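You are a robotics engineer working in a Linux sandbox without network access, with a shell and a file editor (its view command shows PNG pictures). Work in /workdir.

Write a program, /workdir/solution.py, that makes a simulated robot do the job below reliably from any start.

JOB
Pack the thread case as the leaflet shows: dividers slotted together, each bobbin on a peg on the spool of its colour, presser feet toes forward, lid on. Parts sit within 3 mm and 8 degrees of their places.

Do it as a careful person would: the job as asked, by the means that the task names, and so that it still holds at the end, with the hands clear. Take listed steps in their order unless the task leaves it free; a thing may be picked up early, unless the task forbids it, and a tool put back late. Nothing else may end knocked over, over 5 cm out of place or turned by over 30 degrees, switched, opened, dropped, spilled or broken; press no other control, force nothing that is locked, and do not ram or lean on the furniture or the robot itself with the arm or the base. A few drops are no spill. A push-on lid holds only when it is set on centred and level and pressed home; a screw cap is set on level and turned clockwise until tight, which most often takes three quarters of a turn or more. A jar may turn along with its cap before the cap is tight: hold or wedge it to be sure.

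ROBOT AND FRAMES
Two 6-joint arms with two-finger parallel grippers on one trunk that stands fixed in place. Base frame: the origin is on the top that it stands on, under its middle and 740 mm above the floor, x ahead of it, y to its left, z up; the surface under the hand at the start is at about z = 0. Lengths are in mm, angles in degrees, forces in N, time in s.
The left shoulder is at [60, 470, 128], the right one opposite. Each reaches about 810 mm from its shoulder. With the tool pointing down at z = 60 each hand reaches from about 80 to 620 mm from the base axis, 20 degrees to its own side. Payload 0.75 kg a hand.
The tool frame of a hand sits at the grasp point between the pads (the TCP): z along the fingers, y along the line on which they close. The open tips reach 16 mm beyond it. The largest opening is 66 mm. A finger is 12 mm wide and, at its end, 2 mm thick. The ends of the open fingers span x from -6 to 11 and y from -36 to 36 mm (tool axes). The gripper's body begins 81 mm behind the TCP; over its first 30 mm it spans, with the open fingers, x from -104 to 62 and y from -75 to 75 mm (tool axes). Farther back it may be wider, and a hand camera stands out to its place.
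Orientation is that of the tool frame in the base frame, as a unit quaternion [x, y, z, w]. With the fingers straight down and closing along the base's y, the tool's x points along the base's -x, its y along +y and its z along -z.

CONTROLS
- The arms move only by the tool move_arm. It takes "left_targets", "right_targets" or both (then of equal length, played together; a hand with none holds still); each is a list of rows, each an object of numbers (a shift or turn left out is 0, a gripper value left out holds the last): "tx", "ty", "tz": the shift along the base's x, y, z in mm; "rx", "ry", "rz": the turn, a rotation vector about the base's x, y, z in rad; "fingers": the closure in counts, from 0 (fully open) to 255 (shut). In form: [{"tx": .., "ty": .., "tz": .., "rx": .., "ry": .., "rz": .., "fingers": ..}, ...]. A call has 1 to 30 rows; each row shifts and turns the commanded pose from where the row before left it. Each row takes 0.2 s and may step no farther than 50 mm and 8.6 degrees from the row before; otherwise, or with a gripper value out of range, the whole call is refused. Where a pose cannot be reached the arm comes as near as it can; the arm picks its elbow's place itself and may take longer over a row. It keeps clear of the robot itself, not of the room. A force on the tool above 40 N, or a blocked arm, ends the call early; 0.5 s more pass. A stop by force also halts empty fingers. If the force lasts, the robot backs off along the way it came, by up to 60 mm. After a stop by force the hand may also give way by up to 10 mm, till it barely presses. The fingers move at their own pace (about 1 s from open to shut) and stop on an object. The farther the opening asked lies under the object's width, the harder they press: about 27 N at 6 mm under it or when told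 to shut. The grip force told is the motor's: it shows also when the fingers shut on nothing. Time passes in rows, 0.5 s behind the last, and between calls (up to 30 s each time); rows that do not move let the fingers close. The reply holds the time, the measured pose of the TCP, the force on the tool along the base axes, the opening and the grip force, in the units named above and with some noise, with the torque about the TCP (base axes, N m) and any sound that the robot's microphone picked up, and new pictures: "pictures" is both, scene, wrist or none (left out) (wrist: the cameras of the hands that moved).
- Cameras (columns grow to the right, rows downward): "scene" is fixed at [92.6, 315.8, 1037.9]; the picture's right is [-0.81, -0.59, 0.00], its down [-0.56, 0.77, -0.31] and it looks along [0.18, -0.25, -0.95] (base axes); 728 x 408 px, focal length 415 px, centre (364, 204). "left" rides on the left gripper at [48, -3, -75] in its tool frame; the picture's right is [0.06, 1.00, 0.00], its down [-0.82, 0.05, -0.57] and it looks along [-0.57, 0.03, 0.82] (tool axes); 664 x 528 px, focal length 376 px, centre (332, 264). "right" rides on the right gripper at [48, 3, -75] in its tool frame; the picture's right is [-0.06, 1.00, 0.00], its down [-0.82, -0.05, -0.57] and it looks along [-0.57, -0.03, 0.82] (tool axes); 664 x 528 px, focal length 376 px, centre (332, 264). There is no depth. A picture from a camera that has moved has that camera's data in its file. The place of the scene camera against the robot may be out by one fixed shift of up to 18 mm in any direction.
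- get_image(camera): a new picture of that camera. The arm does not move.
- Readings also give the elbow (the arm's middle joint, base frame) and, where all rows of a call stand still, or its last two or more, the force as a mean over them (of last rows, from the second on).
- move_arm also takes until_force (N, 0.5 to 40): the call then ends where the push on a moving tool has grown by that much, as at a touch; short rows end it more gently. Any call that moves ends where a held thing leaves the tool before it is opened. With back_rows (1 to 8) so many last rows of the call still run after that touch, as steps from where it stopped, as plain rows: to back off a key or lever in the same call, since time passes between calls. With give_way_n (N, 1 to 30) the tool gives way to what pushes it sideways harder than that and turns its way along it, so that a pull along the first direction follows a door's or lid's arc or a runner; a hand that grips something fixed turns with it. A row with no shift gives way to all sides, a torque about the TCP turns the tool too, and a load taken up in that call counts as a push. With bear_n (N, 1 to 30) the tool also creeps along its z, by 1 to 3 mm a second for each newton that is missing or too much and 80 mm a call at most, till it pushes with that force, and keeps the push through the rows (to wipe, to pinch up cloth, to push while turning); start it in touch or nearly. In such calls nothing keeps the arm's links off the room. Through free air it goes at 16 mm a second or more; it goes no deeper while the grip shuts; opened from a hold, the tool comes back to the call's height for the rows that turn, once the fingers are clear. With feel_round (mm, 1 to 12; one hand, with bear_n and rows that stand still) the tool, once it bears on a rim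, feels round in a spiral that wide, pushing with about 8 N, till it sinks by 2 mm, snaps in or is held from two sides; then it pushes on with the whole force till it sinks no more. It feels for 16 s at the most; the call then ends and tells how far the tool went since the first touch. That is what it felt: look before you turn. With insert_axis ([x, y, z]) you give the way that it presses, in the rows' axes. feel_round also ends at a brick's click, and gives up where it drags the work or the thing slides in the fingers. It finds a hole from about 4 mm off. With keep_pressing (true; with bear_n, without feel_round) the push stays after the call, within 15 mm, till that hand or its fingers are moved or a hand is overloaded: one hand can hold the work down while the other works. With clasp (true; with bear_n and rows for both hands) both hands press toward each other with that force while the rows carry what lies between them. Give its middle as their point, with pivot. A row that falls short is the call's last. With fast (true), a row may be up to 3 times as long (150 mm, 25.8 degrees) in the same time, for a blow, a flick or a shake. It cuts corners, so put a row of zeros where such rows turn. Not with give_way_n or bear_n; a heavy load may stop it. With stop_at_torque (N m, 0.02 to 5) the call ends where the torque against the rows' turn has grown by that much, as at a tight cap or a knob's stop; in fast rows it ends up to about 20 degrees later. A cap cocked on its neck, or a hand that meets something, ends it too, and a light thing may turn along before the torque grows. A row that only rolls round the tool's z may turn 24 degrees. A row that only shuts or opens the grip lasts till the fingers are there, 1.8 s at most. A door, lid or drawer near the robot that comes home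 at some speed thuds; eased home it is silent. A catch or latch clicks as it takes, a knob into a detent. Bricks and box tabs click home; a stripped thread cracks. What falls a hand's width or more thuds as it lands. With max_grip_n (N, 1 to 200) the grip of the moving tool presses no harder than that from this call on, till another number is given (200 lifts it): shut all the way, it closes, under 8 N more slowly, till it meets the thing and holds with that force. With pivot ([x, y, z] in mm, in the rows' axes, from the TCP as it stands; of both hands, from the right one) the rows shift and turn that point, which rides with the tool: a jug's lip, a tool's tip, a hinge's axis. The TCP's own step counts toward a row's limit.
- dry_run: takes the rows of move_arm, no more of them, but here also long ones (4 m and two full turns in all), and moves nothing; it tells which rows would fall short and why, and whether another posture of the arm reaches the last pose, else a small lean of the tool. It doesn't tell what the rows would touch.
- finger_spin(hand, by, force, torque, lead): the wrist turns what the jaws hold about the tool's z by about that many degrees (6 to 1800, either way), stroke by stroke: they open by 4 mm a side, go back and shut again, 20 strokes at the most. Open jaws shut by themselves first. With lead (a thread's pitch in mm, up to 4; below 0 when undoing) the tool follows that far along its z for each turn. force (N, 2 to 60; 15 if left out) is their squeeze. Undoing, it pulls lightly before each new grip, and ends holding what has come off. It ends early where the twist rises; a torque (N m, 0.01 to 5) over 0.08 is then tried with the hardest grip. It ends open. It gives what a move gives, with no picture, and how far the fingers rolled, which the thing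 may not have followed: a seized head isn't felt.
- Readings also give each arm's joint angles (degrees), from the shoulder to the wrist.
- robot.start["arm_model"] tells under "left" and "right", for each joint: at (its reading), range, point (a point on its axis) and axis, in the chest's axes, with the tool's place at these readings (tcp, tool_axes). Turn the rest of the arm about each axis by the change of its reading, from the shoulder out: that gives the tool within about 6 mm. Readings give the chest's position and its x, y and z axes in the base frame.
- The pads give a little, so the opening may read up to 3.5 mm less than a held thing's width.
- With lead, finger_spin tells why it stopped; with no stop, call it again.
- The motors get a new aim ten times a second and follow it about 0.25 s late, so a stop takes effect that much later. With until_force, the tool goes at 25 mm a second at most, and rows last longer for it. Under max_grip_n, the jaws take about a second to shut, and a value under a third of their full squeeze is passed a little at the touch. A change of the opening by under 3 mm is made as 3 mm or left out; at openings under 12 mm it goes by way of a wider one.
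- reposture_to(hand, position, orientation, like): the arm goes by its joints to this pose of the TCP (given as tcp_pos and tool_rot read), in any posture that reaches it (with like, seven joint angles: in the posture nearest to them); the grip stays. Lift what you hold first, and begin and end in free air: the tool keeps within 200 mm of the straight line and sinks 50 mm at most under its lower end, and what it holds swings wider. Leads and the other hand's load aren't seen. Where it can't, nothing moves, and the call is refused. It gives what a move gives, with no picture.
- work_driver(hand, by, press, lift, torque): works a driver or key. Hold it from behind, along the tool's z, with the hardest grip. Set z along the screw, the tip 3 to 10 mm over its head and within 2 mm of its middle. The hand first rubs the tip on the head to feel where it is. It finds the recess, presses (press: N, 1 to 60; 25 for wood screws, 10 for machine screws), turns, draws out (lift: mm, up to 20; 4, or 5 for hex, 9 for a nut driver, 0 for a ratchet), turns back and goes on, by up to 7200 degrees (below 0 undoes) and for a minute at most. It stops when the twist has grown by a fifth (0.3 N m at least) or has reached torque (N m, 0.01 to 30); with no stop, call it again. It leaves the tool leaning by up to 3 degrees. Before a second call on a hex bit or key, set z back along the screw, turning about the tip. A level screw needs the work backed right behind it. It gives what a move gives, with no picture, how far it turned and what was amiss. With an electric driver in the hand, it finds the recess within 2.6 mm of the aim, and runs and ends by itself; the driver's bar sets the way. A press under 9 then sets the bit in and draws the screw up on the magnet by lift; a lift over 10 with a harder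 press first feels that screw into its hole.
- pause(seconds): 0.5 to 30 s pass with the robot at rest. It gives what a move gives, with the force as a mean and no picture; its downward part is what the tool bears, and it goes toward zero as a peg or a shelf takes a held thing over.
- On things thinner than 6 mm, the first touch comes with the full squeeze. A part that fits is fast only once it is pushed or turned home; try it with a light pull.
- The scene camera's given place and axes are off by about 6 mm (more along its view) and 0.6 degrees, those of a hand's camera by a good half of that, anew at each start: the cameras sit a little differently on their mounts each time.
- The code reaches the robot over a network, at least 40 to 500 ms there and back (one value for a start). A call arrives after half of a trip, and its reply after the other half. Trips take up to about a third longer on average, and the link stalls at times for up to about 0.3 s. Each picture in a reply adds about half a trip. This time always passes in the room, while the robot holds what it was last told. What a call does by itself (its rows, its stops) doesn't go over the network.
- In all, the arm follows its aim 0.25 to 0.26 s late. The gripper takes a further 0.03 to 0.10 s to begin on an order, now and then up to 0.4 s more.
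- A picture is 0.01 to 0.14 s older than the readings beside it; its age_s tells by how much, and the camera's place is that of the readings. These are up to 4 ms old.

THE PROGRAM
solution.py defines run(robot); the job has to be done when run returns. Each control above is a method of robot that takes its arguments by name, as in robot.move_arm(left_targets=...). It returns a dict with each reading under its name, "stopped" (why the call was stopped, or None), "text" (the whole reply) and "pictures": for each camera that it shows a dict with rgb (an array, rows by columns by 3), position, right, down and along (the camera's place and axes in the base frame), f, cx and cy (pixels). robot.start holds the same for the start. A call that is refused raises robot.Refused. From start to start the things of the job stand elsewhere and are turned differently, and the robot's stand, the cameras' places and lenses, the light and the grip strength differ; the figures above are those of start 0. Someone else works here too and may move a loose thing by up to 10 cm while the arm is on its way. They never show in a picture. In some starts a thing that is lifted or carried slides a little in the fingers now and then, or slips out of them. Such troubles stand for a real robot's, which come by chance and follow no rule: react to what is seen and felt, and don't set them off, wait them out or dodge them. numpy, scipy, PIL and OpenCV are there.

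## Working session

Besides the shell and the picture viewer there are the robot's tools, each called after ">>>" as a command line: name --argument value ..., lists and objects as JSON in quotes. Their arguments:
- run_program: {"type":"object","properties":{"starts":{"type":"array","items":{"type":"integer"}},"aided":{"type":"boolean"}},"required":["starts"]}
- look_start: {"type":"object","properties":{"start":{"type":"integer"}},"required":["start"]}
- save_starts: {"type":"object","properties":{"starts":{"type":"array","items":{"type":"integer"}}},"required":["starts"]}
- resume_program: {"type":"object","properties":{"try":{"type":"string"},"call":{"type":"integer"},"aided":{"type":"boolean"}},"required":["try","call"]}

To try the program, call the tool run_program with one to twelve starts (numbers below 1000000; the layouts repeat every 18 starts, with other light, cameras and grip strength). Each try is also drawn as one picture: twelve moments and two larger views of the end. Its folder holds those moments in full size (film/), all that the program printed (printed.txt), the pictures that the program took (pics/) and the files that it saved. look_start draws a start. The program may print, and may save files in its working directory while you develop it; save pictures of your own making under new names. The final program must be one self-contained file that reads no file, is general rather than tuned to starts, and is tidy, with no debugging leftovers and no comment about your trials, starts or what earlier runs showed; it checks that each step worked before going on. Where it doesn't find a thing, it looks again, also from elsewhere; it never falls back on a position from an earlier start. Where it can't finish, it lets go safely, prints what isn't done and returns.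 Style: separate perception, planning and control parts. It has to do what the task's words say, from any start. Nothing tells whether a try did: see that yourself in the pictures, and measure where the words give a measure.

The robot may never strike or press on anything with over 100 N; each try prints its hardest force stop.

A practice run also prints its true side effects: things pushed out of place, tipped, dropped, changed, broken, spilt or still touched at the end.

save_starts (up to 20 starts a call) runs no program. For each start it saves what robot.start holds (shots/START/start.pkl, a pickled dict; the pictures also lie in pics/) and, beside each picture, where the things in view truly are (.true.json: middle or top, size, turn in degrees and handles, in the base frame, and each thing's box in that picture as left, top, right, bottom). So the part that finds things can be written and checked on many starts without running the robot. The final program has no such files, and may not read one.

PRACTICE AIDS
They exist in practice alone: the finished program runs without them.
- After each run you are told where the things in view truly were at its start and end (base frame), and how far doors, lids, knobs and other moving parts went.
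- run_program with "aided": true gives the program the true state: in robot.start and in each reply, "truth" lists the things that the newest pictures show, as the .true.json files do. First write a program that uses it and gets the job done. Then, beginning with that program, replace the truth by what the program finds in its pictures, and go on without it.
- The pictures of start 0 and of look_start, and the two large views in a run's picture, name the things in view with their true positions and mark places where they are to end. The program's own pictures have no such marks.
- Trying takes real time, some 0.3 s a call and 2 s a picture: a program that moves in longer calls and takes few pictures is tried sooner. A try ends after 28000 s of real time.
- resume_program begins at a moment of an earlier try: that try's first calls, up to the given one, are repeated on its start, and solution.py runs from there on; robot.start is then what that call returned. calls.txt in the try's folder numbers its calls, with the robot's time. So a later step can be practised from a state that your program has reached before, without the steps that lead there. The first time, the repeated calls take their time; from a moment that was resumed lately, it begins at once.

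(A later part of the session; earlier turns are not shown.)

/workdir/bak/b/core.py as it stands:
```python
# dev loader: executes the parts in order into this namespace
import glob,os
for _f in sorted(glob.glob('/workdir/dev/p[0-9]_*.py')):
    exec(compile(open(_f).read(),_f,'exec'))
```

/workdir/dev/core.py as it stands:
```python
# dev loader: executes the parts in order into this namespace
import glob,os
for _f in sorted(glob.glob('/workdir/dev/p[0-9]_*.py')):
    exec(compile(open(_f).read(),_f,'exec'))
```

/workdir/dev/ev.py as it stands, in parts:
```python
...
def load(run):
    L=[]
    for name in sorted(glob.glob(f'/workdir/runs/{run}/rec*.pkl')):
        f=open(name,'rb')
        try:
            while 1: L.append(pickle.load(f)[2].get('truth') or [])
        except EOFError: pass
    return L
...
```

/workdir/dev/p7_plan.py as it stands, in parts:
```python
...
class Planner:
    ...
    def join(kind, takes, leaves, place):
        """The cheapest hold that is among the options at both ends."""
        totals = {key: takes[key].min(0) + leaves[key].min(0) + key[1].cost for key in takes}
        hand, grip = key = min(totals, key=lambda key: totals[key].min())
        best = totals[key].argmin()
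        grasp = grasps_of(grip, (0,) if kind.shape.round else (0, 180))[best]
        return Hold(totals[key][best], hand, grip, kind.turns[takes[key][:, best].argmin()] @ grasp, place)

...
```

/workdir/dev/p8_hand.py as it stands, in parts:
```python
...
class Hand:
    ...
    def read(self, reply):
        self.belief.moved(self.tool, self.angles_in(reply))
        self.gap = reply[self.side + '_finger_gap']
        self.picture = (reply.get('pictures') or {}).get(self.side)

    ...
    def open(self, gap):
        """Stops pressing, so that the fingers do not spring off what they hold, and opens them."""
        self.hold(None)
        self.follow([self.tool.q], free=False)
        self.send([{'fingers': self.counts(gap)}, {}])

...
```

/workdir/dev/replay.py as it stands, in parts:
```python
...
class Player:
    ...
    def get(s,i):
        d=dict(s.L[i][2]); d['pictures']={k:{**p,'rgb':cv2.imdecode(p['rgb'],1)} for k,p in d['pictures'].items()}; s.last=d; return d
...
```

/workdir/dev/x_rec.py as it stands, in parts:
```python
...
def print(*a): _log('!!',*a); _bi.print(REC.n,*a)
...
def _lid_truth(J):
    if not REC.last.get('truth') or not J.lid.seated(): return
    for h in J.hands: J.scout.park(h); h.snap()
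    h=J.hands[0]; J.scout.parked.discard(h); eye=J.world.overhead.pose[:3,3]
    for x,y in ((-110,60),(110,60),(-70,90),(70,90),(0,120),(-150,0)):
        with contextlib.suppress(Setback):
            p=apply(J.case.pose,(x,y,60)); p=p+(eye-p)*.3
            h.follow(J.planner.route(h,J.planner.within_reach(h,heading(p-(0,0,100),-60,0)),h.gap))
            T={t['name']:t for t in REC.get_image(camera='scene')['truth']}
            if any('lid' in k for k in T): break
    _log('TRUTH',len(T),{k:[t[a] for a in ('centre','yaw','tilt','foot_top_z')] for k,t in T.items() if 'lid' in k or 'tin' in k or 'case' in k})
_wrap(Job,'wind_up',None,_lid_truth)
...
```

>>> run_program --starts '[108,110,119,93,75,83,96]' --aided true

```text
start 108: the program ran to its end; ended at 1130 s after 534 calls; force stops 0; side effects: none; picture: runs/025_start108/film.png
truly, at the start (base frame, mm): thread case middle [347.0, 40.0, 15.0], turned -92.0 degrees; long divider middle [446.0, 374.0, 22.0], turned -88.0 degrees; short divider middle [366.0, 372.0, 22.0], turned -88.0 degrees; short divider middle [406.0, 373.0, 22.0], turned -88.0 degrees; red spool middle [432.0, 192.0, 29.0], turned 88.0 degrees; bobbin peg middle [243.0, 43.0, 19.0], turned -1.0 degrees; red bobbin middle [299.0, 281.0, 30.0], turned -78.0 degrees; teal spool middle [328.0, 201.0, 29.0], turned -170.0 degrees; bobbin peg middle [313.0, -210.0, 19.0], turned 67.0 degrees; teal bobbin middle [275.0, 395.0, 30.0], turned -78.0 degrees; purple spool middle [117.0, 176.0, 29.0], turned -143.0 degrees; bobbin peg middle [241.0, 211.0, 19.0], turned -79.0 degrees; purple bobbin middle [287.0, 338.0, 30.0], turned -78.0 degrees; foot block middle [298.0, -285.0, 19.0], turned -78.0 degrees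; gold presser foot middle [455.0, -80.0, 19.0], turned 175.0 degrees; white presser foot middle [181.0, -178.0, 19.0], turned 65.0 degrees
truly, at the end (base frame, mm): thread case middle [336.0, 44.0, 15.0], turned -90.0 degrees; long divider middle [337.0, 44.0, 18.0], turned -90.0 degrees; short divider middle [363.0, 372.0, 22.0], turned -88.0 degrees; short divider middle [60.0, 282.0, 12.0], turned 150.0 degrees; red spool middle [432.0, 192.0, 29.0], turned 88.0 degrees; bobbin peg middle [243.0, 43.0, 19.0], turned -1.0 degrees; red bobbin middle [299.0, 281.0, 30.0], turned -78.0 degrees; teal spool middle [328.0, 201.0, 29.0], turned -170.0 degrees; bobbin peg middle [313.0, -210.0, 19.0], turned 67.0 degrees; teal bobbin middle [275.0, 395.0, 30.0], turned -78.0 degrees; purple spool middle [117.0, 176.0, 29.0], turned -143.0 degrees; bobbin peg middle [241.0, 211.0, 19.0], turned -79.0 degrees; purple bobbin middle [287.0, 338.0, 30.0], turned -78.0 degrees; foot block middle [298.0, -285.0, 19.0], turned -78.0 degrees; gold presser foot middle [455.0, -80.0, 19.0], turned 175.0 degrees; white presser foot middle [181.0, -178.0, 19.0], turned 65.0 degrees
534 pics 161 cpu 142 real 1321 MB 229

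start 110: the program ran to its end; ended at 1007 s after 434 calls; force stops 0; side effects: none; picture: runs/025_start110/film.png
truly, at the start (base frame, mm): thread case middle [290.0, -8.0, 15.0], turned -93.0 degrees; long divider middle [423.0, 295.0, 22.0], turned -105.0 degrees; short divider middle [346.0, 316.0, 22.0], turned -105.0 degrees; short divider middle [384.0, 306.0, 22.0], turned -105.0 degrees; red spool middle [359.0, 161.0, 29.0], turned -87.0 degrees; bobbin peg middle [434.0, -113.0, 19.0], turned -127.0 degrees; red bobbin middle [267.0, 207.0, 30.0], turned -84.0 degrees; teal spool middle [220.0, 409.0, 29.0], turned -134.0 degrees; bobbin peg middle [404.0, -26.0, 19.0], turned 154.0 degrees; teal bobbin middle [254.0, 322.0, 30.0], turned -84.0 degrees; purple spool middle [170.0, 101.0, 29.0], turned 105.0 degrees; bobbin peg middle [282.0, 143.0, 19.0], turned -136.0 degrees; purple bobbin middle [261.0, 264.0, 30.0], turned -84.0 degrees; foot block middle [260.0, -347.0, 19.0], turned 163.0 degrees; gold presser foot middle [141.0, -230.0, 19.0], turned 15.0 degrees; white presser foot middle [349.0, -407.0, 19.0], turned 180.0 degrees
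truly, at the end (base frame, mm): thread case middle [288.0, 1.0, 15.0], turned -92.0 degrees; long divider middle [289.0, 1.0, 18.0], turned -92.0 degrees; short divider middle [345.0, 316.0, 22.0], turned -105.0 degrees; short divider middle [74.0, 97.0, 12.0], turned 150.0 degrees; red spool middle [433.0, 128.0, 29.0], turned -85.0 degrees; bobbin peg middle [434.0, -113.0, 19.0], turned -127.0 degrees; red bobbin middle [267.0, 207.0, 30.0], turned -84.0 degrees; bobbin peg middle [404.0, -26.0, 19.0], turned 154.0 degrees; teal bobbin middle [254.0, 322.0, 30.0], turned -84.0 degrees; purple spool middle [170.0, 101.0, 29.0], turned 105.0 degrees; bobbin peg middle [282.0, 143.0, 19.0], turned -136.0 degrees; purple bobbin middle [261.0, 264.0, 30.0], turned -84.0 degrees; foot block middle [260.0, -347.0, 19.0], turned 163.0 degrees; gold presser foot middle [141.0, -230.0, 19.0], turned 15.0 degrees; white presser foot middle [349.0, -407.0, 19.0], turned 180.0 degrees; black presser foot middle [146.0, -33.0, 19.0], turned 38.0 degrees
434 pics 126 cpu 114 real 1174 MB 228

start 119: the program ran to its end; ended at 999 s after 451 calls; force stops 0; side effects: none; picture: runs/025_start119/film.png
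truly, at the start (base frame, mm): thread case middle [235.0, -126.0, 15.0], turned -7.0 degrees; long divider middle [436.0, 226.0, 22.0], turned -96.0 degrees; short divider middle [356.0, 234.0, 22.0], turned -96.0 degrees; short divider middle [396.0, 230.0, 22.0], turned -96.0 degrees; red spool middle [444.0, 379.0, 29.0], turned -137.0 degrees; bobbin peg middle [266.0, 249.0, 19.0], turned -168.0 degrees; red bobbin middle [203.0, 143.0, 30.0], turned -72.0 degrees; teal spool middle [211.0, 15.0, 29.0], turned -171.0 degrees; bobbin peg middle [297.0, 44.0, 19.0], turned 119.0 degrees; teal bobbin middle [168.0, 253.0, 30.0], turned -72.0 degrees; purple spool middle [362.0, 28.0, 29.0], turned -30.0 degrees; bobbin peg middle [427.0, 67.0, 19.0], turned 137.0 degrees; purple bobbin middle [185.0, 198.0, 30.0], turned -72.0 degrees; foot block middle [229.0, -343.0, 19.0], turned 98.0 degrees; gold presser foot middle [200.0, -443.0, 19.0], turned 113.0 degrees; white presser foot middle [127.0, -270.0, 19.0], turned 106.0 degrees
truly, at the end (base frame, mm): thread case middle [233.0, -130.0, 15.0], turned -8.0 degrees; long divider middle [233.0, -130.0, 18.0], turned -8.0 degrees; short divider middle [127.0, 40.0, 12.0], turned -90.0 degrees; short divider middle [395.0, 230.0, 22.0], turned -96.0 degrees; red spool middle [444.0, 379.0, 29.0], turned -137.0 degrees; bobbin peg middle [266.0, 249.0, 19.0], turned -168.0 degrees; red bobbin middle [203.0, 143.0, 30.0], turned -72.0 degrees; teal spool middle [211.0, 15.0, 29.0], turned -171.0 degrees; bobbin peg middle [297.0, 44.0, 19.0], turned 119.0 degrees; teal bobbin middle [168.0, 253.0, 30.0], turned -72.0 degrees; purple spool middle [362.0, 28.0, 29.0], turned -30.0 degrees; bobbin peg middle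 [427.0, 67.0, 19.0], turned 137.0 degrees; purple bobbin middle [185.0, 198.0, 30.0], turned -72.0 degrees; foot block middle [229.0, -343.0, 19.0], turned 98.0 degrees; gold presser foot middle [200.0, -443.0, 19.0], turned 113.0 degrees; white presser foot middle [127.0, -270.0, 19.0], turned 106.0 degrees
326 the short divider is not where it was
451 pics 126 cpu 122 real 1188 MB 228

start 93: the program ran to its end; ended at 1084 s after 441 calls; force stops 0; side effects: none; picture: runs/025_start93/film.png
truly, at the start (base frame, mm): thread case middle [376.0, 26.0, 15.0], turned 89.0 degrees; long divider middle [518.0, 330.0, 22.0], turned -90.0 degrees; short divider middle [438.0, 330.0, 22.0], turned -90.0 degrees; short divider middle [478.0, 330.0, 22.0], turned -90.0 degrees; red spool middle [470.0, 450.0, 29.0], turned 65.0 degrees; bobbin peg middle [255.0, 165.0, 19.0], turned -120.0 degrees; red bobbin middle [174.0, 191.0, 30.0], turned -65.0 degrees; teal spool middle [329.0, 271.0, 29.0], turned -123.0 degrees; bobbin peg middle [496.0, 61.0, 29.0], turned -94.0 degrees; teal bobbin middle [125.0, 296.0, 30.0], turned -65.0 degrees; purple spool middle [369.0, 424.0, 29.0], turned 79.0 degrees; bobbin peg middle [506.0, 187.0, 19.0], turned -152.0 degrees; purple bobbin middle [149.0, 243.0, 30.0], turned -65.0 degrees; foot block middle [44.0, -164.0, 19.0], turned -165.0 degrees; gold presser foot middle [253.0, -111.0, 19.0], turned 173.0 degrees; white presser foot middle [260.0, 63.0, 19.0], turned 148.0 degrees
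truly, at the end (base frame, mm): thread case middle [375.0, 30.0, 15.0], turned 89.0 degrees; long divider middle [374.0, 30.0, 18.0], turned -91.0 degrees; short divider middle [71.0, 135.0, 12.0], turned -30.0 degrees; short divider middle [477.0, 330.0, 22.0], turned -90.0 degrees; red spool middle [470.0, 450.0, 29.0], turned 65.0 degrees; bobbin peg middle [255.0, 165.0, 19.0], turned -120.0 degrees; red bobbin middle [174.0, 191.0, 30.0], turned -65.0 degrees; teal spool middle [329.0, 271.0, 29.0], turned -123.0 degrees; bobbin peg middle [496.0, 61.0, 29.0], turned -94.0 degrees; teal bobbin middle [125.0, 296.0, 30.0], turned -65.0 degrees; purple spool middle [369.0, 424.0, 29.0], turned 79.0 degrees; bobbin peg middle [506.0, 187.0, 19.0], turned -152.0 degrees; purple bobbin middle [149.0, 243.0, 30.0], turned -65.0 degrees; foot block middle [44.0, -164.0, 19.0], turned -165.0 degrees; gold presser foot middle [253.0, -111.0, 19.0], turned 173.0 degrees; white presser foot middle [260.0, 63.0, 19.0], turned 148.0 degrees
147 the long divider is not where it was
309 the short divider is not where it was
313 the short divider is not where it was
441 pics 130 cpu 120 real 1175 MB 230

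start 75: the program ran to its end; ended at 957 s after 373 calls; force stops 0; side effects: none; picture: runs/025_start75/film.png
truly, at the start (base frame, mm): thread case middle [376.0, 26.0, 15.0], turned 89.0 degrees; long divider middle [518.0, 330.0, 22.0], turned -90.0 degrees; short divider middle [438.0, 330.0, 22.0], turned -90.0 degrees; short divider middle [478.0, 330.0, 22.0], turned -90.0 degrees; red spool middle [470.0, 450.0, 29.0], turned 65.0 degrees; bobbin peg middle [255.0, 165.0, 19.0], turned -120.0 degrees; red bobbin middle [174.0, 191.0, 30.0], turned -65.0 degrees; teal spool middle [329.0, 271.0, 29.0], turned -123.0 degrees; bobbin peg middle [496.0, 61.0, 29.0], turned -94.0 degrees; teal bobbin middle [125.0, 296.0, 30.0], turned -65.0 degrees; purple spool middle [369.0, 424.0, 29.0], turned 79.0 degrees; bobbin peg middle [506.0, 187.0, 19.0], turned -152.0 degrees; purple bobbin middle [149.0, 243.0, 30.0], turned -65.0 degrees; foot block middle [44.0, -164.0, 19.0], turned -165.0 degrees; gold presser foot middle [253.0, -111.0, 19.0], turned 173.0 degrees; white presser foot middle [260.0, 63.0, 19.0], turned 148.0 degrees
truly, at the end (base frame, mm): thread case middle [360.0, 30.0, 15.0], turned 90.0 degrees; long divider middle [359.0, 30.0, 18.0], turned 90.0 degrees; short divider middle [337.0, 192.0, 12.0], turned 179.0 degrees; short divider middle [475.0, 330.0, 22.0], turned -90.0 degrees; red spool middle [470.0, 450.0, 29.0], turned 65.0 degrees; bobbin peg middle [255.0, 165.0, 19.0], turned -120.0 degrees; red bobbin middle [174.0, 191.0, 30.0], turned -65.0 degrees; teal spool middle [329.0, 271.0, 29.0], turned -123.0 degrees; bobbin peg middle [496.0, 61.0, 29.0], turned -94.0 degrees; teal bobbin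 middle [125.0, 296.0, 30.0], turned -65.0 degrees; purple spool middle [369.0, 424.0, 29.0], turned 79.0 degrees; bobbin peg middle [506.0, 187.0, 19.0], turned -152.0 degrees; purple bobbin middle [149.0, 243.0, 30.0], turned -65.0 degrees; foot block middle [44.0, -164.0, 19.0], turned -165.0 degrees; gold presser foot middle [253.0, -111.0, 19.0], turned 173.0 degrees; white presser foot middle [260.0, 63.0, 19.0], turned 148.0 degrees
259 the long divider does not go home
343 the short divider is not where it was
347 the short divider is not where it was
362 the fingers did not close well on the short divider
367 the short divider is not where it was
373 the left arm does not reach
373 the left arm does not reach
373 the left arm does not reach
373 the left arm does not reach
373 the left arm does not reach
373 pics 110 cpu 147 real 1091 MB 229

start 83: the program ran to its end; ended at 1078 s after 448 calls; force stops 0; side effects: none; picture: runs/025_start83/film.png
truly, at the start (base frame, mm): thread case middle [235.0, -126.0, 15.0], turned -7.0 degrees; long divider middle [436.0, 226.0, 22.0], turned -96.0 degrees; short divider middle [356.0, 234.0, 22.0], turned -96.0 degrees; short divider middle [396.0, 230.0, 22.0], turned -96.0 degrees; red spool middle [444.0, 379.0, 29.0], turned -137.0 degrees; bobbin peg middle [266.0, 249.0, 19.0], turned -168.0 degrees; red bobbin middle [203.0, 143.0, 30.0], turned -72.0 degrees; teal spool middle [211.0, 15.0, 29.0], turned -171.0 degrees; bobbin peg middle [297.0, 44.0, 19.0], turned 119.0 degrees; teal bobbin middle [168.0, 253.0, 30.0], turned -72.0 degrees; purple spool middle [362.0, 28.0, 29.0], turned -30.0 degrees; bobbin peg middle [427.0, 67.0, 19.0], turned 137.0 degrees; purple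 bobbin middle [185.0, 198.0, 30.0], turned -72.0 degrees; foot block middle [229.0, -343.0, 19.0], turned 98.0 degrees; gold presser foot middle [200.0, -443.0, 19.0], turned 113.0 degrees; white presser foot middle [127.0, -270.0, 19.0], turned 106.0 degrees
truly, at the end (base frame, mm): thread case middle [238.0, -126.0, 15.0], turned -6.0 degrees; long divider middle [238.0, -126.0, 18.0], turned -6.0 degrees; short divider middle [129.0, 11.0, 12.0], turned -90.0 degrees; short divider middle [394.0, 230.0, 22.0], turned -96.0 degrees; red spool middle [444.0, 379.0, 29.0], turned -137.0 degrees; bobbin peg middle [266.0, 249.0, 19.0], turned -168.0 degrees; red bobbin middle [203.0, 143.0, 30.0], turned -72.0 degrees; teal spool middle [211.0, 15.0, 29.0], turned -171.0 degrees; bobbin peg middle [297.0, 44.0, 19.0], turned 119.0 degrees; teal bobbin middle [168.0, 253.0, 30.0], turned -72.0 degrees; purple spool middle [316.0, -12.0, 29.0], turned -29.0 degrees; bobbin peg middle [427.0, 67.0, 19.0], turned 137.0 degrees; purple bobbin middle [185.0, 198.0, 30.0], turned -72.0 degrees; foot block middle [229.0, -343.0, 19.0], turned 98.0 degrees; white presser foot middle [127.0, -270.0, 19.0], turned 106.0 degrees; black presser foot middle [290.0, -425.0, 19.0], turned -62.0 degrees
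230 the long divider is not where it was
372 the short divider is not where it was
397 the short divider is not to be found
448 pics 142 cpu 184 real 1303 MB 229

start 96: the program ran to its end; ended at 1298 s after 529 calls; force stops 0; side effects: none; picture: runs/025_start96/film.png
truly, at the start (base frame, mm): thread case middle [330.0, -3.0, 15.0], turned -89.0 degrees; long divider middle [484.0, 234.0, 22.0], turned -103.0 degrees; short divider middle [406.0, 252.0, 22.0], turned -103.0 degrees; short divider middle [445.0, 243.0, 22.0], turned -103.0 degrees; red spool middle [634.0, 256.0, 29.0], turned -45.0 degrees; bobbin peg middle [521.0, 99.0, 19.0], turned -124.0 degrees; red bobbin middle [276.0, 195.0, 30.0], turned -78.0 degrees; teal spool middle [45.0, 197.0, 29.0], turned -89.0 degrees; bobbin peg middle [181.0, 38.0, 19.0], turned -58.0 degrees; teal bobbin middle [252.0, 309.0, 30.0], turned -78.0 degrees; purple spool middle [103.0, 26.0, 29.0], turned 146.0 degrees; bobbin peg middle [318.0, -280.0, 19.0], turned 117.0 degrees; purple bobbin middle [264.0, 252.0, 30.0], turned -78.0 degrees; foot block middle [389.0, -236.0, 19.0], turned -90.0 degrees; gold presser foot middle [213.0, -111.0, 19.0], turned 114.0 degrees; white presser foot middle [147.0, -48.0, 19.0], turned -62.0 degrees
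truly, at the end (base frame, mm): thread case middle [313.0, 21.0, 15.0], turned -89.0 degrees; long divider middle [313.0, 21.0, 18.0], turned -89.0 degrees; short divider middle [155.0, 252.0, 12.0], turned 180.0 degrees; short divider middle [444.0, 244.0, 22.0], turned -103.0 degrees; red spool middle [634.0, 256.0, 29.0], turned -45.0 degrees; bobbin peg middle [521.0, 99.0, 19.0], turned -124.0 degrees; red bobbin middle [276.0, 195.0, 30.0], turned -78.0 degrees; teal spool middle [45.0, 197.0, 29.0], turned -89.0 degrees; bobbin peg middle [181.0, 38.0, 19.0], turned -58.0 degrees; purple spool middle [103.0, 26.0, 29.0], turned 146.0 degrees; bobbin peg middle [318.0, -280.0, 19.0], turned 117.0 degrees; purple bobbin middle [264.0, 252.0, 30.0], turned -78.0 degrees; foot block middle [389.0, -236.0, 19.0], turned -90.0 degrees; gold presser foot middle [213.0, -111.0, 19.0], turned 114.0 degrees; white presser foot middle [147.0, -48.0, 19.0], turned -62.0 degrees; black presser foot middle [454.0, -283.0, 19.0], turned 93.0 degrees
529 pics 155 cpu 136 real 1435 MB 226
```

```bash
cd /workdir/dev && cat > tr.py <<'E'
import glob,re,sys,collections
T=collections.defaultdict(list)
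for r in sorted(glob.glob(f'/workdir/runs/{sys.argv[1]}_start*')):
    L=re.findall(r'(\d+) TRIAL (\w+) (\d) (\d) \[(.*)\] z (\S+) (\S+)',open(r+'/log.txt').read())
    for n,nm,m,ok,e,z,z2 in L: T[nm,m].append(int(ok))
    print(r[-3:],len(L),'regrips',open(r+'/log.txt').read().count('REGRIP'),' | '.join(f'{n} {nm[0]}{m} [{e}] {z}'.replace('0.','.') for n,nm,m,ok,e,z,z2 in L if ok=='0'))
for k in sorted(T): print(k,sum(T[k]),len(T[k]))
E
python tr.py 025
```

```text
108 27 regrips 17 36 l0 [.9 .3 -.2] 19.0 | 60 l1 [-.4 -.5 -.3] 13.0 | 221 l0 [1.1 .9 -.1] 23.5 | 298 s0 [.2 -.7 .3] 21.5 | 320 s1 [1.1 -.8 .3] 21.7 | 339 s2 [-.2 -.8 .2] 24.2 | 366 s0 [.4 -.4 -.2] 6.2 | 386 s1 [-.3 -.8 .1] 23.8 | 410 s2 [.3 .1 -.1] 6.5 | 442 s1 [-1.1 -.1 -.3] 25.0 | 466 s2 [-.1 -.2 .2] 6.2 | 488 s0 [1.1 .3 .0] 27.5
110 27 regrips 10 65 l0 [-.1 .0 -.1] 12.5 | 100 l2 [.4 -.1 .1] 12.6 | 154 l2 [-.3 .2 .0] 11.8 | 222 l0 [-.4 .1 .2] 13.1 | 253 l2 [1.1 -.6 -.1] 11.9
119 26 regrips 10 66 l0 [1.2 -.7 .2] 21.0 | 172 l2 [.3 -.9 .2] 16.5 | 200 l0 [1.1 .1 .1] 12.4 | 231 l2 [-.8 -.4 -.0] 2.0 | 352 s0 [.1 -.5 -.0] 22.4 | 401 s2 [1.2 -.3 -.0] 7.4
t75 19 regrips 5 88 l1 [-1.2 -.7 .3] 19.3 | 186 l2 [.8 .6 -.0] 7.0 | 232 l2 [-.1 -.1 -.1] 12.1
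t83 26 regrips 7 59 l2 [1.0 -.2 -.1] 1.2 | 218 l1 [-.8 .7 .3] 12.0 | 363 s0 [.2 -.9 -.1] 6.8
t93 24 regrips 10 109 l0 [1.1 -.9 -.2] 13.2 | 217 l1 [.7 .0 .2] 12.0 | 299 s1 [.8 .6 .1] 22.2 | 339 s2 [.5 -.5 .1] 19.1
t96 27 regrips 16 46 l1 [-.0 .1 .1] 11.4 | 82 l0 [-.7 .6 -.2] 12.4 | 110 l1 [-.9 -.1 .3] 6.3 | 135 l2 [.3 -.2 -.2] 9.9 | 170 l1 [-1.3 -.9 .3] 13.1 | 190 l2 [-.5 -.0 .2] 19.3 | 228 l1 [-1.1 -.9 -.1] 13.6 | 250 l2 [.4 -.3 .2] 19.4 | 358 s2 [.6 -1.0 -.1] 25.2 | 404 s1 [-1.0 .3 -.2] 23.7 | 423 s2 [.5 -.6 .2] 21.0 | 489 s0 [-.2 -.7 .1] 7.1 | 520 s2 [1.3 -.8 .3] 21.1
('long', '0') 27 35
('long', '1') 27 35
('long', '2') 23 34
('shor', '0') 19 25
('shor', '1') 18 23
('shor', '2') 16 24
```

```bash
cd /workdir/dev && ./lg 025_start108 288 299 'BRING'; echo; ./lg 025_start108 357 367;echo; ./lg 025_start96 39 47; echo; ./lg 025_start96 75 83; echo; ./lg 025_start110 58 66; python - <<'E'
from ev import *
for run,ns in (('025_start108',(298,320,339,366,386,410)),('025_start96',(46,82,110,135,170,190)),('025_start110',(65,100,154,222))):
    L=load(run)
    for n in ns:
        out=[]
        for i in (max(j for j in range(n) if L[j] and L[j]!=L[j-1]),min(j for j in range(n,n+9) if L[j] and L[j]!=L[j-1])):
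            out.append(str(i)+' '+' '.join('%s %s y%s t%s %s'%(t['name'][:4],t['centre'],t['yaw'],t['tilt'],t['foot_top_z']) for t in L[i] if 'case' in t['name'] or 'divider' in t['name'] and t['centre'][2]>30).replace('.0','').replace(',',''))
        print(run[-3:],n,*out,sep=' | ')
E
```

```text
289 settle 1 [.8 -.2 .4]
291 g miss [.8 -.2 -.7] F [-.5 .6 -5.5]
291 picked gap 3.2 [-.2 0 .2 0 -.2 0]
292 m short divider .50 .58 w8 [-.1 -.1 1.0 -.4 -1.0 .2]
292 m case .44 .82 w2 [.3 -.2 -.9 -.1 0 -.2]
292 true-est [.4 .5 -1.2]
293 m short divider .53 .50 w8 [0 0 .7 0 -.8 0]
293 m case .37 .74 w2 [.3 -.3 .4 0 0 -.1]
293 true-est [-.5 0 -1.7]
296 settle 2 [.3 -.1 -2.0] [.3 .1 -2.2]
298 wiggle miss [2.0 -.3 5.6] F [5.3 -5.7 1.8]
298 TRIAL shor 0 0 [.2 -.7 .3] z 21.5 21.5
299 g miss [-.3 0 -.5] F [-.5 -1.0 -5.3]

357 m short divider .65 .55 w30 [-.4 .1 .3 .1 .3 .2]
357 m case .30 .62 w11 [-1.6 1.1 -4.1 -.2 .2 .1]
357 true-est [.7 -.6 -7.0]
358 m short divider .59 .61 w31 [-.1 0 .1 0 .1 0]
358 m case .22 .58 w9 [-.3 -.1 .4 -.1 .1 0]
358 true-est [.5 -.8 -6.4]
362 settle 3 [-.8 -.8 -.3] [-.9 -.6 0]
364 wiggle miss [-.7 .5 -.1] F [-9.0 11.2 .7]
365 g miss [-.3 .1 1.8] F [.3 -1.6 4.0]
366 g miss [.3 -.2 7.3] F [1.5 -2.4 12.3]
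366 TRIAL shor 0 0 [.4 -.4 -.2] z 6.2 4.7
367 g miss [1.1 -2.1 -.4] F [-.1 .3 -5.2]

39 g miss [-.3 .4 -1.4] F [.7 -.3 -6.4]
40 m long divider .61 .50 w8 [-.3 0 .1 0 1.4 0]
40 m case .55 .75 w4 [-.3 -.3 .1 .1 0 .1]
40 true-est [.5 1.5 -1.1]
41 m long divider .63 .55 w8 [0 0 0 0 0 0]
41 m case .57 .71 w3 [0 .1 -.3 0 0 0]
41 true-est [.7 .8 -1.3]
42 settle 0 [-.2 .4 .1] [.2 .5 -.2]
44 wiggle miss [-.5 .7 1.5] F [-5.1 9.1 1.4]
45 g miss [.3 .2 7.4] F [3.4 -3.5 11.9]
46 wiggle miss [1.0 -.7 6.9] F [5.9 -8.5 5.9]
46 TRIAL long 1 0 [0 .1 .1] z 11.4 11.4
47 g miss [-2.0 2.0 -6.7] F [1.0 -.4 -9.4]

78 settle 3 [-.2 -.1 .7] [-.3 -.1 .4]
80 wiggle miss [.5 -1.9 1.9] F [8.3 -14.4 .1]
81 g miss [1.1 -1.8 8.0] F [-3.6 7.5 9.1]
82 wiggle miss [.4 -1.2 7.9] F [3.9 -4.3 6.5]
82 TRIAL long 0 0 [-.7 .6 -.2] z 12.4 12.4
83 g miss [-1.0 .9 -9.2] F [2.3 -1.5 -8.6]

61 settle 3 [.2 .8 -.4] [.6 .7 .7]
63 wiggle miss [.5 -.8 2.2] F [6.3 -16.1 -.9]
64 g miss [.1 -1.0 8.3] F [1.2 -2.4 11.8]
65 wiggle miss [-.2 -.4 8.0] F [2.8 -5.8 6.5]
65 TRIAL long 0 0 [-.1 0 -.1] z 12.5 12.5
66 g miss [-.5 1.1 -6.2] F [.1 -1.9 -9.0]
108 | 298 | 297 thre [338 43 15] y-90 t0 [0 30] shor [339 76 41] y-180 t2 [27 55] | 298 thre [339 43 15] y-90 t0 [0 30] shor [340 76 40] y-180 t1 [27 52]
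108 | 320 | 319 thre [339 43 15] y-90 t0 [0 30] shor [342 71 43] y-179 t3 [28 59] | 320 thre [340 43 15] y-91 t0 [0 30] shor [341 70 40] y180 t1 [28 52]
108 | 339 | 338 thre [340 43 15] y-91 t0 [0 30] shor [339 74 41] y180 t0 [29 53] | 339 thre [340 43 15] y-91 t0 [0 30] shor [341 72 40] y180 t1 [28 52]
108 | 366 | 365 thre [340 42 15] y-91 t0 [0 30] | 366 thre [340 42 15] y-91 t0 [0 30]
108 | 386 | 385 thre [341 41 15] y-91 t0 [0 30] shor [340 71 42] y180 t3 [27 57] | 386 thre [341 41 15] y-91 t0 [0 30] shor [343 72 40] y179 t1 [28 52]
108 | 410 | 409 thre [341 41 15] y-91 t0 [0 30] | 410 thre [341 41 15] y-91 t0 [0 30]
t96 | 46 | 45 thre [331 -3 15] y-89 t0 [0 30] | 46 thre [331 -4 15] y-89 t0 [0 30]
t96 | 82 | 81 thre [329 0 15] y-89 t0 [0 30] long [330 0 31] y-90 t6 [9 52] | 82 thre [328 1 15] y-89 t0 [0 30] long [330 0 31] y-90 t6 [9 52]
t96 | 110 | 109 thre [326 3 15] y-89 t0 [0 30] | 111 thre [325 6 15] y-89 t0 [0 30] long [326 4 49] y-89 t4 [31 67]
t96 | 135 | 134 thre [325 6 15] y-89 t0 [0 30] | 135 thre [324 6 15] y-90 t0 [0 30]
t96 | 170 | 169 thre [323 7 15] y-89 t0 [0 30] | 170 thre [323 7 15] y-89 t0 [0 30]
t96 | 190 | 189 thre [320 11 15] y-89 t0 [0 30] long [320 12 43] y-89 t1 [30 56] | 190 thre [319 14 15] y-88 t0 [0 30] long [319 13 37] y-89 t2 [22 53]
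110 | 65 | 64 thre [290 -8 15] y-93 t0 [0 30] | 65 thre [289 -8 15] y-93 t0 [0 30]
110 | 100 | 99 thre [289 -2 15] y-93 t0 [0 30] | 101 thre [289 -2 15] y-93 t0 [0 30] long [289 -8 49] y-93 t7 [25 74]
110 | 154 | 153 thre [290 -5 15] y-92 t0 [0 30] | 154 thre [290 -5 15] y-92 t0 [0 30]
110 | 222 | 221 thre [290 -6 15] y-92 t0 [0 30] long [292 -6 31] y-91 t6 [9 52] | 222 thre [290 -6 15] y-92 t0 [0 30] long [291 -6 31] y-91 t6 [9 52]
```

```bash
cd /workdir/dev && cat > tr2.py <<'E'
from ev import *
import re
for r in sorted(glob.glob(f'/workdir/runs/{sys.argv[1]}_start*')):
    run=r.split('/')[-1]; L=load(run); out=[]
    for n,nm,m,ok,e,z,z2 in re.findall(r'(\d+) TRIAL (\w+) (\d) (\d) \[(.*)\] z (\S+) (\S+)',open(r+'/log.txt').read()):
        if ok=='1': continue
        T=L[int(n)]; c=[t for t in T if 'case' in t['name']][0]; a=np.radians(c['yaw']+90*(nm=='shor')); R=np.array([[np.cos(a),np.sin(a)],[-np.sin(a),np.cos(a)]])
        d=[(R@(np.array(t['centre'][:2])-c['centre'][:2])-(0,33.5*(nm=='shor')),t) for t in T if t['name'].startswith(nm)]
        d=[(p,t) for p,t in d if abs(p).max()<20]
        out.append(f'{n} {nm[0]}{m} z{float(z):.0f} '+(('(%.0f %.0f) %d-%d'%(*d[0][0],*d[0][1]['foot_top_z'])) if d else '?'))
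    print(run[-3:],*out,sep=' | ')
E
python tr2.py 025
```

```text
108 | 36 l0 z19 (1 1) 21-52 | 60 l1 z13 (0 -1) 9-52 | 221 l0 z24 (2 3) 28-54 | 298 s0 z22 (1 -0) 27-52 | 320 s1 z22 (1 -6) 28-52 | 339 s2 z24 (0 -4) 28-52 | 366 s0 z6 (0 1) 6-30 | 386 s1 z24 (1 -2) 28-52 | 410 s2 z6 (0 1) 6-30 | 442 s1 z25 (0 -4) 28-52 | 466 s2 z6 (0 0) 6-30 | 488 s0 z28 (4 -4) 30-54
110 | 65 l0 z12 (-0 1) 9-51 | 100 l2 z13 (5 0) 6-54 | 154 l2 z12 (1 1) 6-53 | 222 l0 z13 (-0 1) 9-52 | 253 l2 z12 (1 -1) 6-53
119 | 66 l0 z21 (0 -1) 24-52 | 172 l2 z16 (1 0) 9-52 | 200 l0 z12 (4 -0) 6-54 | 231 l2 z20 (1 0) 20-53 | 352 s0 z22 (-2 -0) 26-58 | 401 s2 z7 (1 0) 6-55
t75 | 88 l1 z19 (-5 -2) 16-54 | 186 l2 z7 (0 0) 6-38 | 232 l2 z12 (1 0) 8-46
t83 | 59 l2 z10 (0 -2) 6-53 | 218 l1 z12 (0 0) 9-52 | 363 s0 z7 (-0 -0) 10-44
t93 | 109 l0 z13 (0 -1) 9-52 | 217 l1 z12 (0 -1) 9-52 | 299 s1 z22 (-0 4) 28-53 | 339 s2 z19 (1 -0) 24-49
t96 | 46 l1 z11 (-1 1) 9-50 | 82 l0 z12 (1 2) 9-52 | 110 l1 z6 (0 1) 7-45 | 135 l2 z10 (0 1) 8-46 | 170 l1 z13 (0 1) 9-51 | 190 l2 z19 (1 -0) 22-53 | 228 l1 z14 (0 0) 9-52 | 250 l2 z19 (5 -0) 20-54 | 358 s2 z25 (3 -4) 29-54 | 404 s1 z24 (-1 -2) 30-54 | 423 s2 z21 (1 -1) 27-51 | 489 s0 z7 (1 -1) 8-51 | 520 s2 z21 (2 -2) 27-52
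```

```bash
cd /workdir/dev && ./lg 025_start75 336 375 'BRING|settle|true-est| m case'; echo; ./lg 025_start83 366 400 'BRING|settle|true-est| m case'; ./lg 025_start83 229 233;  ./lg 025_start93 146 149;  ./lg 025_start93 309 315; ./lg 025_start119 325 328
```

```text
336 m short divider .42 .60 w9 [-.3 .1 1.2 .3 1.3 .1]
337 m short divider .37 .46 w10 [.3 0 -.9 -.1 -1.1 0]
339 g miss [.1 -.3 2.1] F [1.8 .2 6.6]
339 opening +14
343 m short divider False .18 .17 w18 FAR 
343 !! the short divider is not where it was
344 g miss [.2 -.7 -1.8] F [-1.2 .5 -5.7]
345 find short divider 1 1.00 [(1.0, 342, 189, 0)]
346 find short divider 1 .87 [(.87, 342, 191, 0)]
346 PICK short divider left cost .8 [340.8 189.8 2.4] grip [-25.0 0 14.0] 0 lean 7 to case
347 m short divider False .17 .14 w13 SHIFT .17/204>.17/182 
347 !! the short divider is not where it was
348 g miss [.2 -.3 -1.6] F [-1.1 -.9 -5.6]
349 find short divider 1 .75 [(.75, 342, 189, 0)]
350 find short divider 1 00 [(.46, 353, 189, 0), (.37, 340, 188, 180)]
350 find short divider 1 00 []
352 find short divider 2 .35 [(.35, 233, -656, 0), (.23, 233, -656, 180), (01, 225, -666, 90)]
353 find short divider 1 .67 [(.67, 228, -665, 0), (.56, 250, -664, 90), (.48, 233, -663, 180)]
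353 PICK short divider right cost .7 [225.9 -670.5 3.2] grip [-25.0 0 14.0] 0 lean 0 to case
354 m short divider .41 08 w9 [.4 -1.5 -.3 .1 -.2 .5]
355 m short divider .30 .35 w9 [-1.1 -1.2 .3 -.1 .1 .2]
362 !! the fingers did not close well on the short divider
365 g miss [1.5 2.7 -2.4] F [-1.1 -.5 -5.8]
365 PICK short divider right cost .7 [227.4 -670.8 2.5] grip [-25.0 0 14.0] 0 lean 0 to case
366 m short divider .54 .37 w7 SHIFT .13/184>.54/175 [-9.7 -8.9 .3 -.5 .1 -1.1]
367 m short divider False .12 -.29 w10 
367 !! the short divider is not where it was
370 g miss [.1 -.1 -2.0] F [.8 1.0 -6.0]
371 find short divider 1 .67 [(.67, 237, -667, 0), (.55, 236, -666, 90), (.48, 237, -667, 180)]
372 find short divider 1 .69 [(.69, 260, -665, 90), (.6, 237, -660, 0), (.47, 237, -660, 180)]
372 PICK short divider left cost inf [260.5 -670.2 4.2] grip [-16.0 0 14.0] 0 lean 90 to case
373 !! the left arm does not reach
373 PICK short divider left cost inf [260.5 -670.2 4.2] grip [-16.0 0 14.0] 0 lean 90 to case
373 !! the left arm does not reach
373 PICK short divider left cost inf [260.5 -670.2 4.2] grip [-16.0 0 14.0] 0 lean 90 to case
373 !! the left arm does not reach
373 PICK short divider left cost inf [260.5 -670.2 4.2] grip [-16.0 0 14.0] 0 lean 90 to case
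373 !! the left arm does not reach
373 PICK short divider left cost inf [260.5 -670.2 4.2] grip [-16.0 0 14.0] 0 lean 90 to case
373 !! the left arm does not reach
373 !! pics 110 cpu 147 real 1091 MB 229

366 m short divider .43 .60 w30 [0 0 -.1 0 .1 0]
368 g miss [.7 1.4 2.9] F [2.2 2.6 9.0]
368 opening +14
372 m short divider False .17 -.64 w40 SHIFT .17/160>.17/251 
372 !! the short divider is not where it was
373 g miss [0 0 -.6] F [-1.1 .3 -5.4]
374 find short divider 1 .81 [(.81, 402, -197, 0)]
375 find short divider 1 00 [(.44, 417, -171, 0), (.32, 418, -169, 180)]
375 find short divider 1 00 []
377 find short divider 2 .36 [(.36, 441, 222, 0), (.36, 441, 222, 0), (01, 197, 669, 0)]
378 find short divider 1 00 []
378 find short divider 2 .45 [(.45, 441, 219, 0), (.45, 441, 219, 0), (.37, 441, 222, 0)]
379 find short divider 1 00 []
379 find short divider 2 .46 [(.46, 441, 218, 0), (.46, 441, 218, 0), (.37, 441, 222, 0)]
380 find short divider 1 00 []
384 find short divider 6 00 [(05, 199, 658, 0), (06, 207, 658, 90), (-.13, 199, 658, 180)]
389 find short divider 10 00 [(05, 199, 658, 0), (06, 207, 658, 90), (-.13, 199, 658, 180)]
393 find short divider 13 00 [(05, 199, 658, 0), (06, 207, 658, 90), (-.13, 199, 658, 180)]
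397 find short divider 16 00 [(05, 199, 658, 0), (06, 207, 658, 90), (-.13, 199, 658, 180)]
397 !! the short divider is not to be found
399 find short divider 1 1.23 [(1.23, 401, -198, 0)]
400 find short divider 1 .96 [(.96, 400, -199, 0)]
400 PICK short divider right cost .6 [400.6 -198.1 .1] grip [-25.0 0 14.0] 0 lean 0 to case
230 m long divider False .25 .30 w19 FAR 
230 !! the long divider is not where it was
231 g miss [-.6 1.4 -1.5] F [-.2 .9 -6.4]
232 find long divider 1 1.18 [(1.18, 341, 101, 0)]
233 find long divider 1 1.22 [(1.22, 341, 99, 0)]
233 PICK long divider left cost 3.5 [341.3 99.6 .6] grip [-18.0 0 14.0] 0 lean 30 to case
146 m long divider .22 .26 w10 SHIFT .23/151>.22/273 [-1.0 .5 .2 .2 .1 0]
146 put off [1.7 0 0 .2 0]
146 REGRIP
146 PICK long divider left cost .1 [70.0 191.7 2.0] grip [0 0 14.0] 0 lean 0 to case
147 m long divider False .24 .26 w10 FAR 
147 !! the long divider is not where it was
148 g miss [-.3 .6 -.6] F [-.2 .2 -6.2]
149 find long divider 1 1.03 [(1.03, 69, 227, 0)]
309 m short divider False .25 .26 w13 FAR 
309 !! the short divider is not where it was
310 g miss [.9 1.2 -1.4] F [.4 -.4 -4.6]
311 find short divider 1 .82 [(.82, 341, 191, 0)]
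312 find short divider 1 .71 [(.71, 342, 190, 0), (.6, 342, 190, 180)]
312 PICK short divider left cost .8 [341.3 190.4 1.7] grip [-25.0 0 14.0] 0 lean 8 to case
313 m short divider False .18 .25 w15 FAR 
313 !! the short divider is not where it was
314 g miss [-1.0 1.4 -1.2] F [.3 .5 -5.4]
315 find short divider 1 1.19 [(1.19, 340, 190, 0)]
326 m short divider False .26 -.43 w6 SHIFT .26/99>.26/97 
326 !! the short divider is not where it was
327 g miss [.1 .9 -1.2] F [-1.8 -9.3 -5.6]
328 find short divider 1 1.32 [(1.32, 158, 68, 0)]
```

```bash
cd /workdir/dev && cat > tr3.py <<'E'
from replay import *
import re
rows=[]
for r in sorted(glob.glob(f'/workdir/runs/{sys.argv[1]}_start*')):
    run=r.split('/')[-1]; L=Player(run).L
    for n,nm,m,ok,e,z,z2 in re.findall(r'(\d+) TRIAL (\w+) (\d) (\d) \[(.*)\] z (\S+) (\S+)',open(r+'/log.txt').read()):
        n=int(n)
        if m=='2': continue
        rowsof=lambda i:len(L[i][1].get('left_targets') or L[i][1].get('right_targets') or [])
        i=next(i for i in range(n,n-12,-1) if rowsof(i)==30); side='left' if 'left_targets' in L[i][1] else 'right'
        X=Rotation.from_quat(L[i][2][side+'_tool_rot']).as_matrix()[:2,0]*(-1 if m=='0' else 1); out=[]; c0=None
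        for j in (i-1,i,i+1):
            T=L[j][2]['truth']; c=[t for t in T if 'case' in t['name']][0]; a=np.radians(c['yaw']+90*(nm=='shor')); R=np.array([[np.cos(a),np.sin(a)],[-np.sin(a),np.cos(a)]]); c0=c0 or c
            d=[(R@(np.array(t['centre'][:2])-c['centre'][:2])-(0,33.5*(nm=='shor')),t) for t in T if t['name'].startswith(nm)]
            p,t=min(d,key=lambda x:abs(x[0]).max()); s=np.sign(R[0]@X); out+=[p[0]*s,p[1],t['foot_top_z'][0],t['foot_top_z'][1]-24]
        out.append(s*R[0]@(np.array(c['centre'][:2])-c0['centre'][:2]))
        good=ok=='1' or [t for t in L[n][2]['truth'] if t['name'].startswith(nm) and t['foot_top_z']==[6,30]]
        rows.append((bool(good),nm=='long',*out))
        if not good: print(run[-3:],n,nm[0]+m,'start %.1f %.1f z %d %d | mid %.1f %.1f z %d %d | end %.1f %.1f z %d %d | case %.1f'%tuple(out))
a=np.array(rows,float)
for l in (1,0): x=a[(a[:,0]==1)&(a[:,1]==l),2:]; print('ok',len(x),x.mean(0).round(1),x.std(0).round(1))
E
python tr3.py 025
```

```text
108 36 l0 start -0.0 1.0 z 34 40 | mid 1.0 2.0 z 23 28 | end 1.0 1.0 z 21 28 | case 2.0
108 60 l1 start -2.0 -2.0 z 29 41 | mid 1.0 -1.0 z 21 33 | end -0.0 0.0 z 20 28 | case 1.0
108 221 l0 start 0.0 -1.0 z 32 37 | mid 1.0 3.0 z 28 29 | end 2.0 3.0 z 28 30 | case 1.0
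108 298 s0 start -1.0 -0.5 z 31 36 | mid 1.0 -0.5 z 27 31 | end 1.0 -0.5 z 27 28 | case 1.0
108 320 s1 start 1.0 -3.5 z 32 42 | mid 3.0 -5.5 z 28 35 | end 0.5 -6.5 z 28 28 | case 1.0
108 386 s1 start -0.5 -2.5 z 29 37 | mid -1.5 -3.5 z 27 33 | end 1.5 -2.5 z 28 28 | case 1.0
108 442 s1 start -1.6 0.5 z 28 37 | mid -2.5 -3.5 z 27 34 | end 0.5 -4.5 z 28 28 | case 1.0
108 488 s0 start 4.0 -1.5 z 29 34 | mid 3.0 -4.5 z 29 31 | end 4.0 -3.5 z 30 30 | case 1.0
110 65 l0 start -2.0 0.9 z 32 38 | mid 0.9 2.0 z 23 30 | end -0.1 1.0 z 19 28 | case 1.0
110 222 l0 start 0.0 0.0 z 31 38 | mid 0.9 3.0 z 28 29 | end -0.0 1.0 z 16 28 | case 1.0
119 66 l0 start -1.0 -0.1 z 31 39 | mid 1.1 -0.9 z 23 30 | end 0.1 -1.0 z 24 28 | case 1.1
119 200 l0 start 2.0 0.3 z 32 38 | mid 6.1 -0.2 z 26 30 | end 3.8 1.5 z 14 33 | case 0.0
119 352 s0 start -1.8 0.2 z 32 41 | mid -1.8 -3.0 z 28 32 | end 1.6 -0.4 z 26 34 | case 2.1
t75 88 l1 start -4.0 -0.1 z 27 38 | mid -4.0 -0.1 z 18 31 | end -5.0 -2.1 z 16 30 | case 2.0
t83 218 l1 start -1.1 0.9 z 33 45 | mid 1.0 0.1 z 24 38 | end 1.0 0.1 z 25 29 | case 0.1
t83 363 s0 start -1.0 -0.4 z 32 39 | mid -1.9 -1.5 z 28 31 | end -1.0 -0.4 z 21 28 | case 2.0
t93 109 l0 start -2.0 -1.0 z 32 38 | mid 1.0 -1.0 z 23 29 | end -0.0 -1.0 z 19 28 | case 2.0
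t93 217 l1 start -0.0 1.0 z 32 42 | mid 1.0 -1.0 z 23 32 | end 0.0 -1.0 z 22 28 | case 2.0
t93 299 s1 start -2.0 0.5 z 35 41 | mid -2.0 3.5 z 28 34 | end 0.0 3.5 z 28 29 | case 1.0
t96 46 l1 start 1.0 1.0 z 30 42 | mid 1.0 0.0 z 22 37 | end -0.0 0.0 z 18 28 | case 2.0
t96 82 l0 start -1.0 1.0 z 34 40 | mid 1.0 2.0 z 24 30 | end 0.0 1.0 z 19 28 | case 2.0
t96 110 l1 start -1.0 -0.0 z 32 47 | mid 1.0 -1.0 z 27 35 | end -1.0 -0.0 z 23 28 | case 2.0
t96 170 l1 start 0.0 -1.0 z 28 41 | mid 1.0 -1.0 z 20 34 | end 0.0 -1.0 z 17 28 | case 2.0
t96 228 l1 start 0.1 -2.0 z 27 42 | mid 1.1 -2.0 z 23 30 | end 0.0 -1.0 z 16 28 | case 2.0
t96 404 s1 start -2.4 -0.5 z 32 41 | mid -2.4 -1.5 z 26 36 | end -1.5 -2.5 z 30 30 | case -0.0
t96 489 s0 start -0.6 0.5 z 32 41 | mid 2.5 -2.5 z 28 33 | end 0.4 0.5 z 20 27 | case 0.0
ok 54 [-1.2  0.6 31.3 40.   0.8  0.4 22.6 30.8 -0.3  0.5 19.5 23.2  1.5] [1.2 1.1 2.  1.9 0.4 1.  2.1 2.1 0.5 0.5 2.1 1.6 1.1]
ok 38 [-0.5  0.2 31.5 40.6  0.9  0.3 22.9 32.4 -0.2  0.6 20.7 22.1  1. ] [1.  1.  1.8 1.7 0.7 0.8 2.  2.  0.8 0.4 1.8 1.4 0.8]
```

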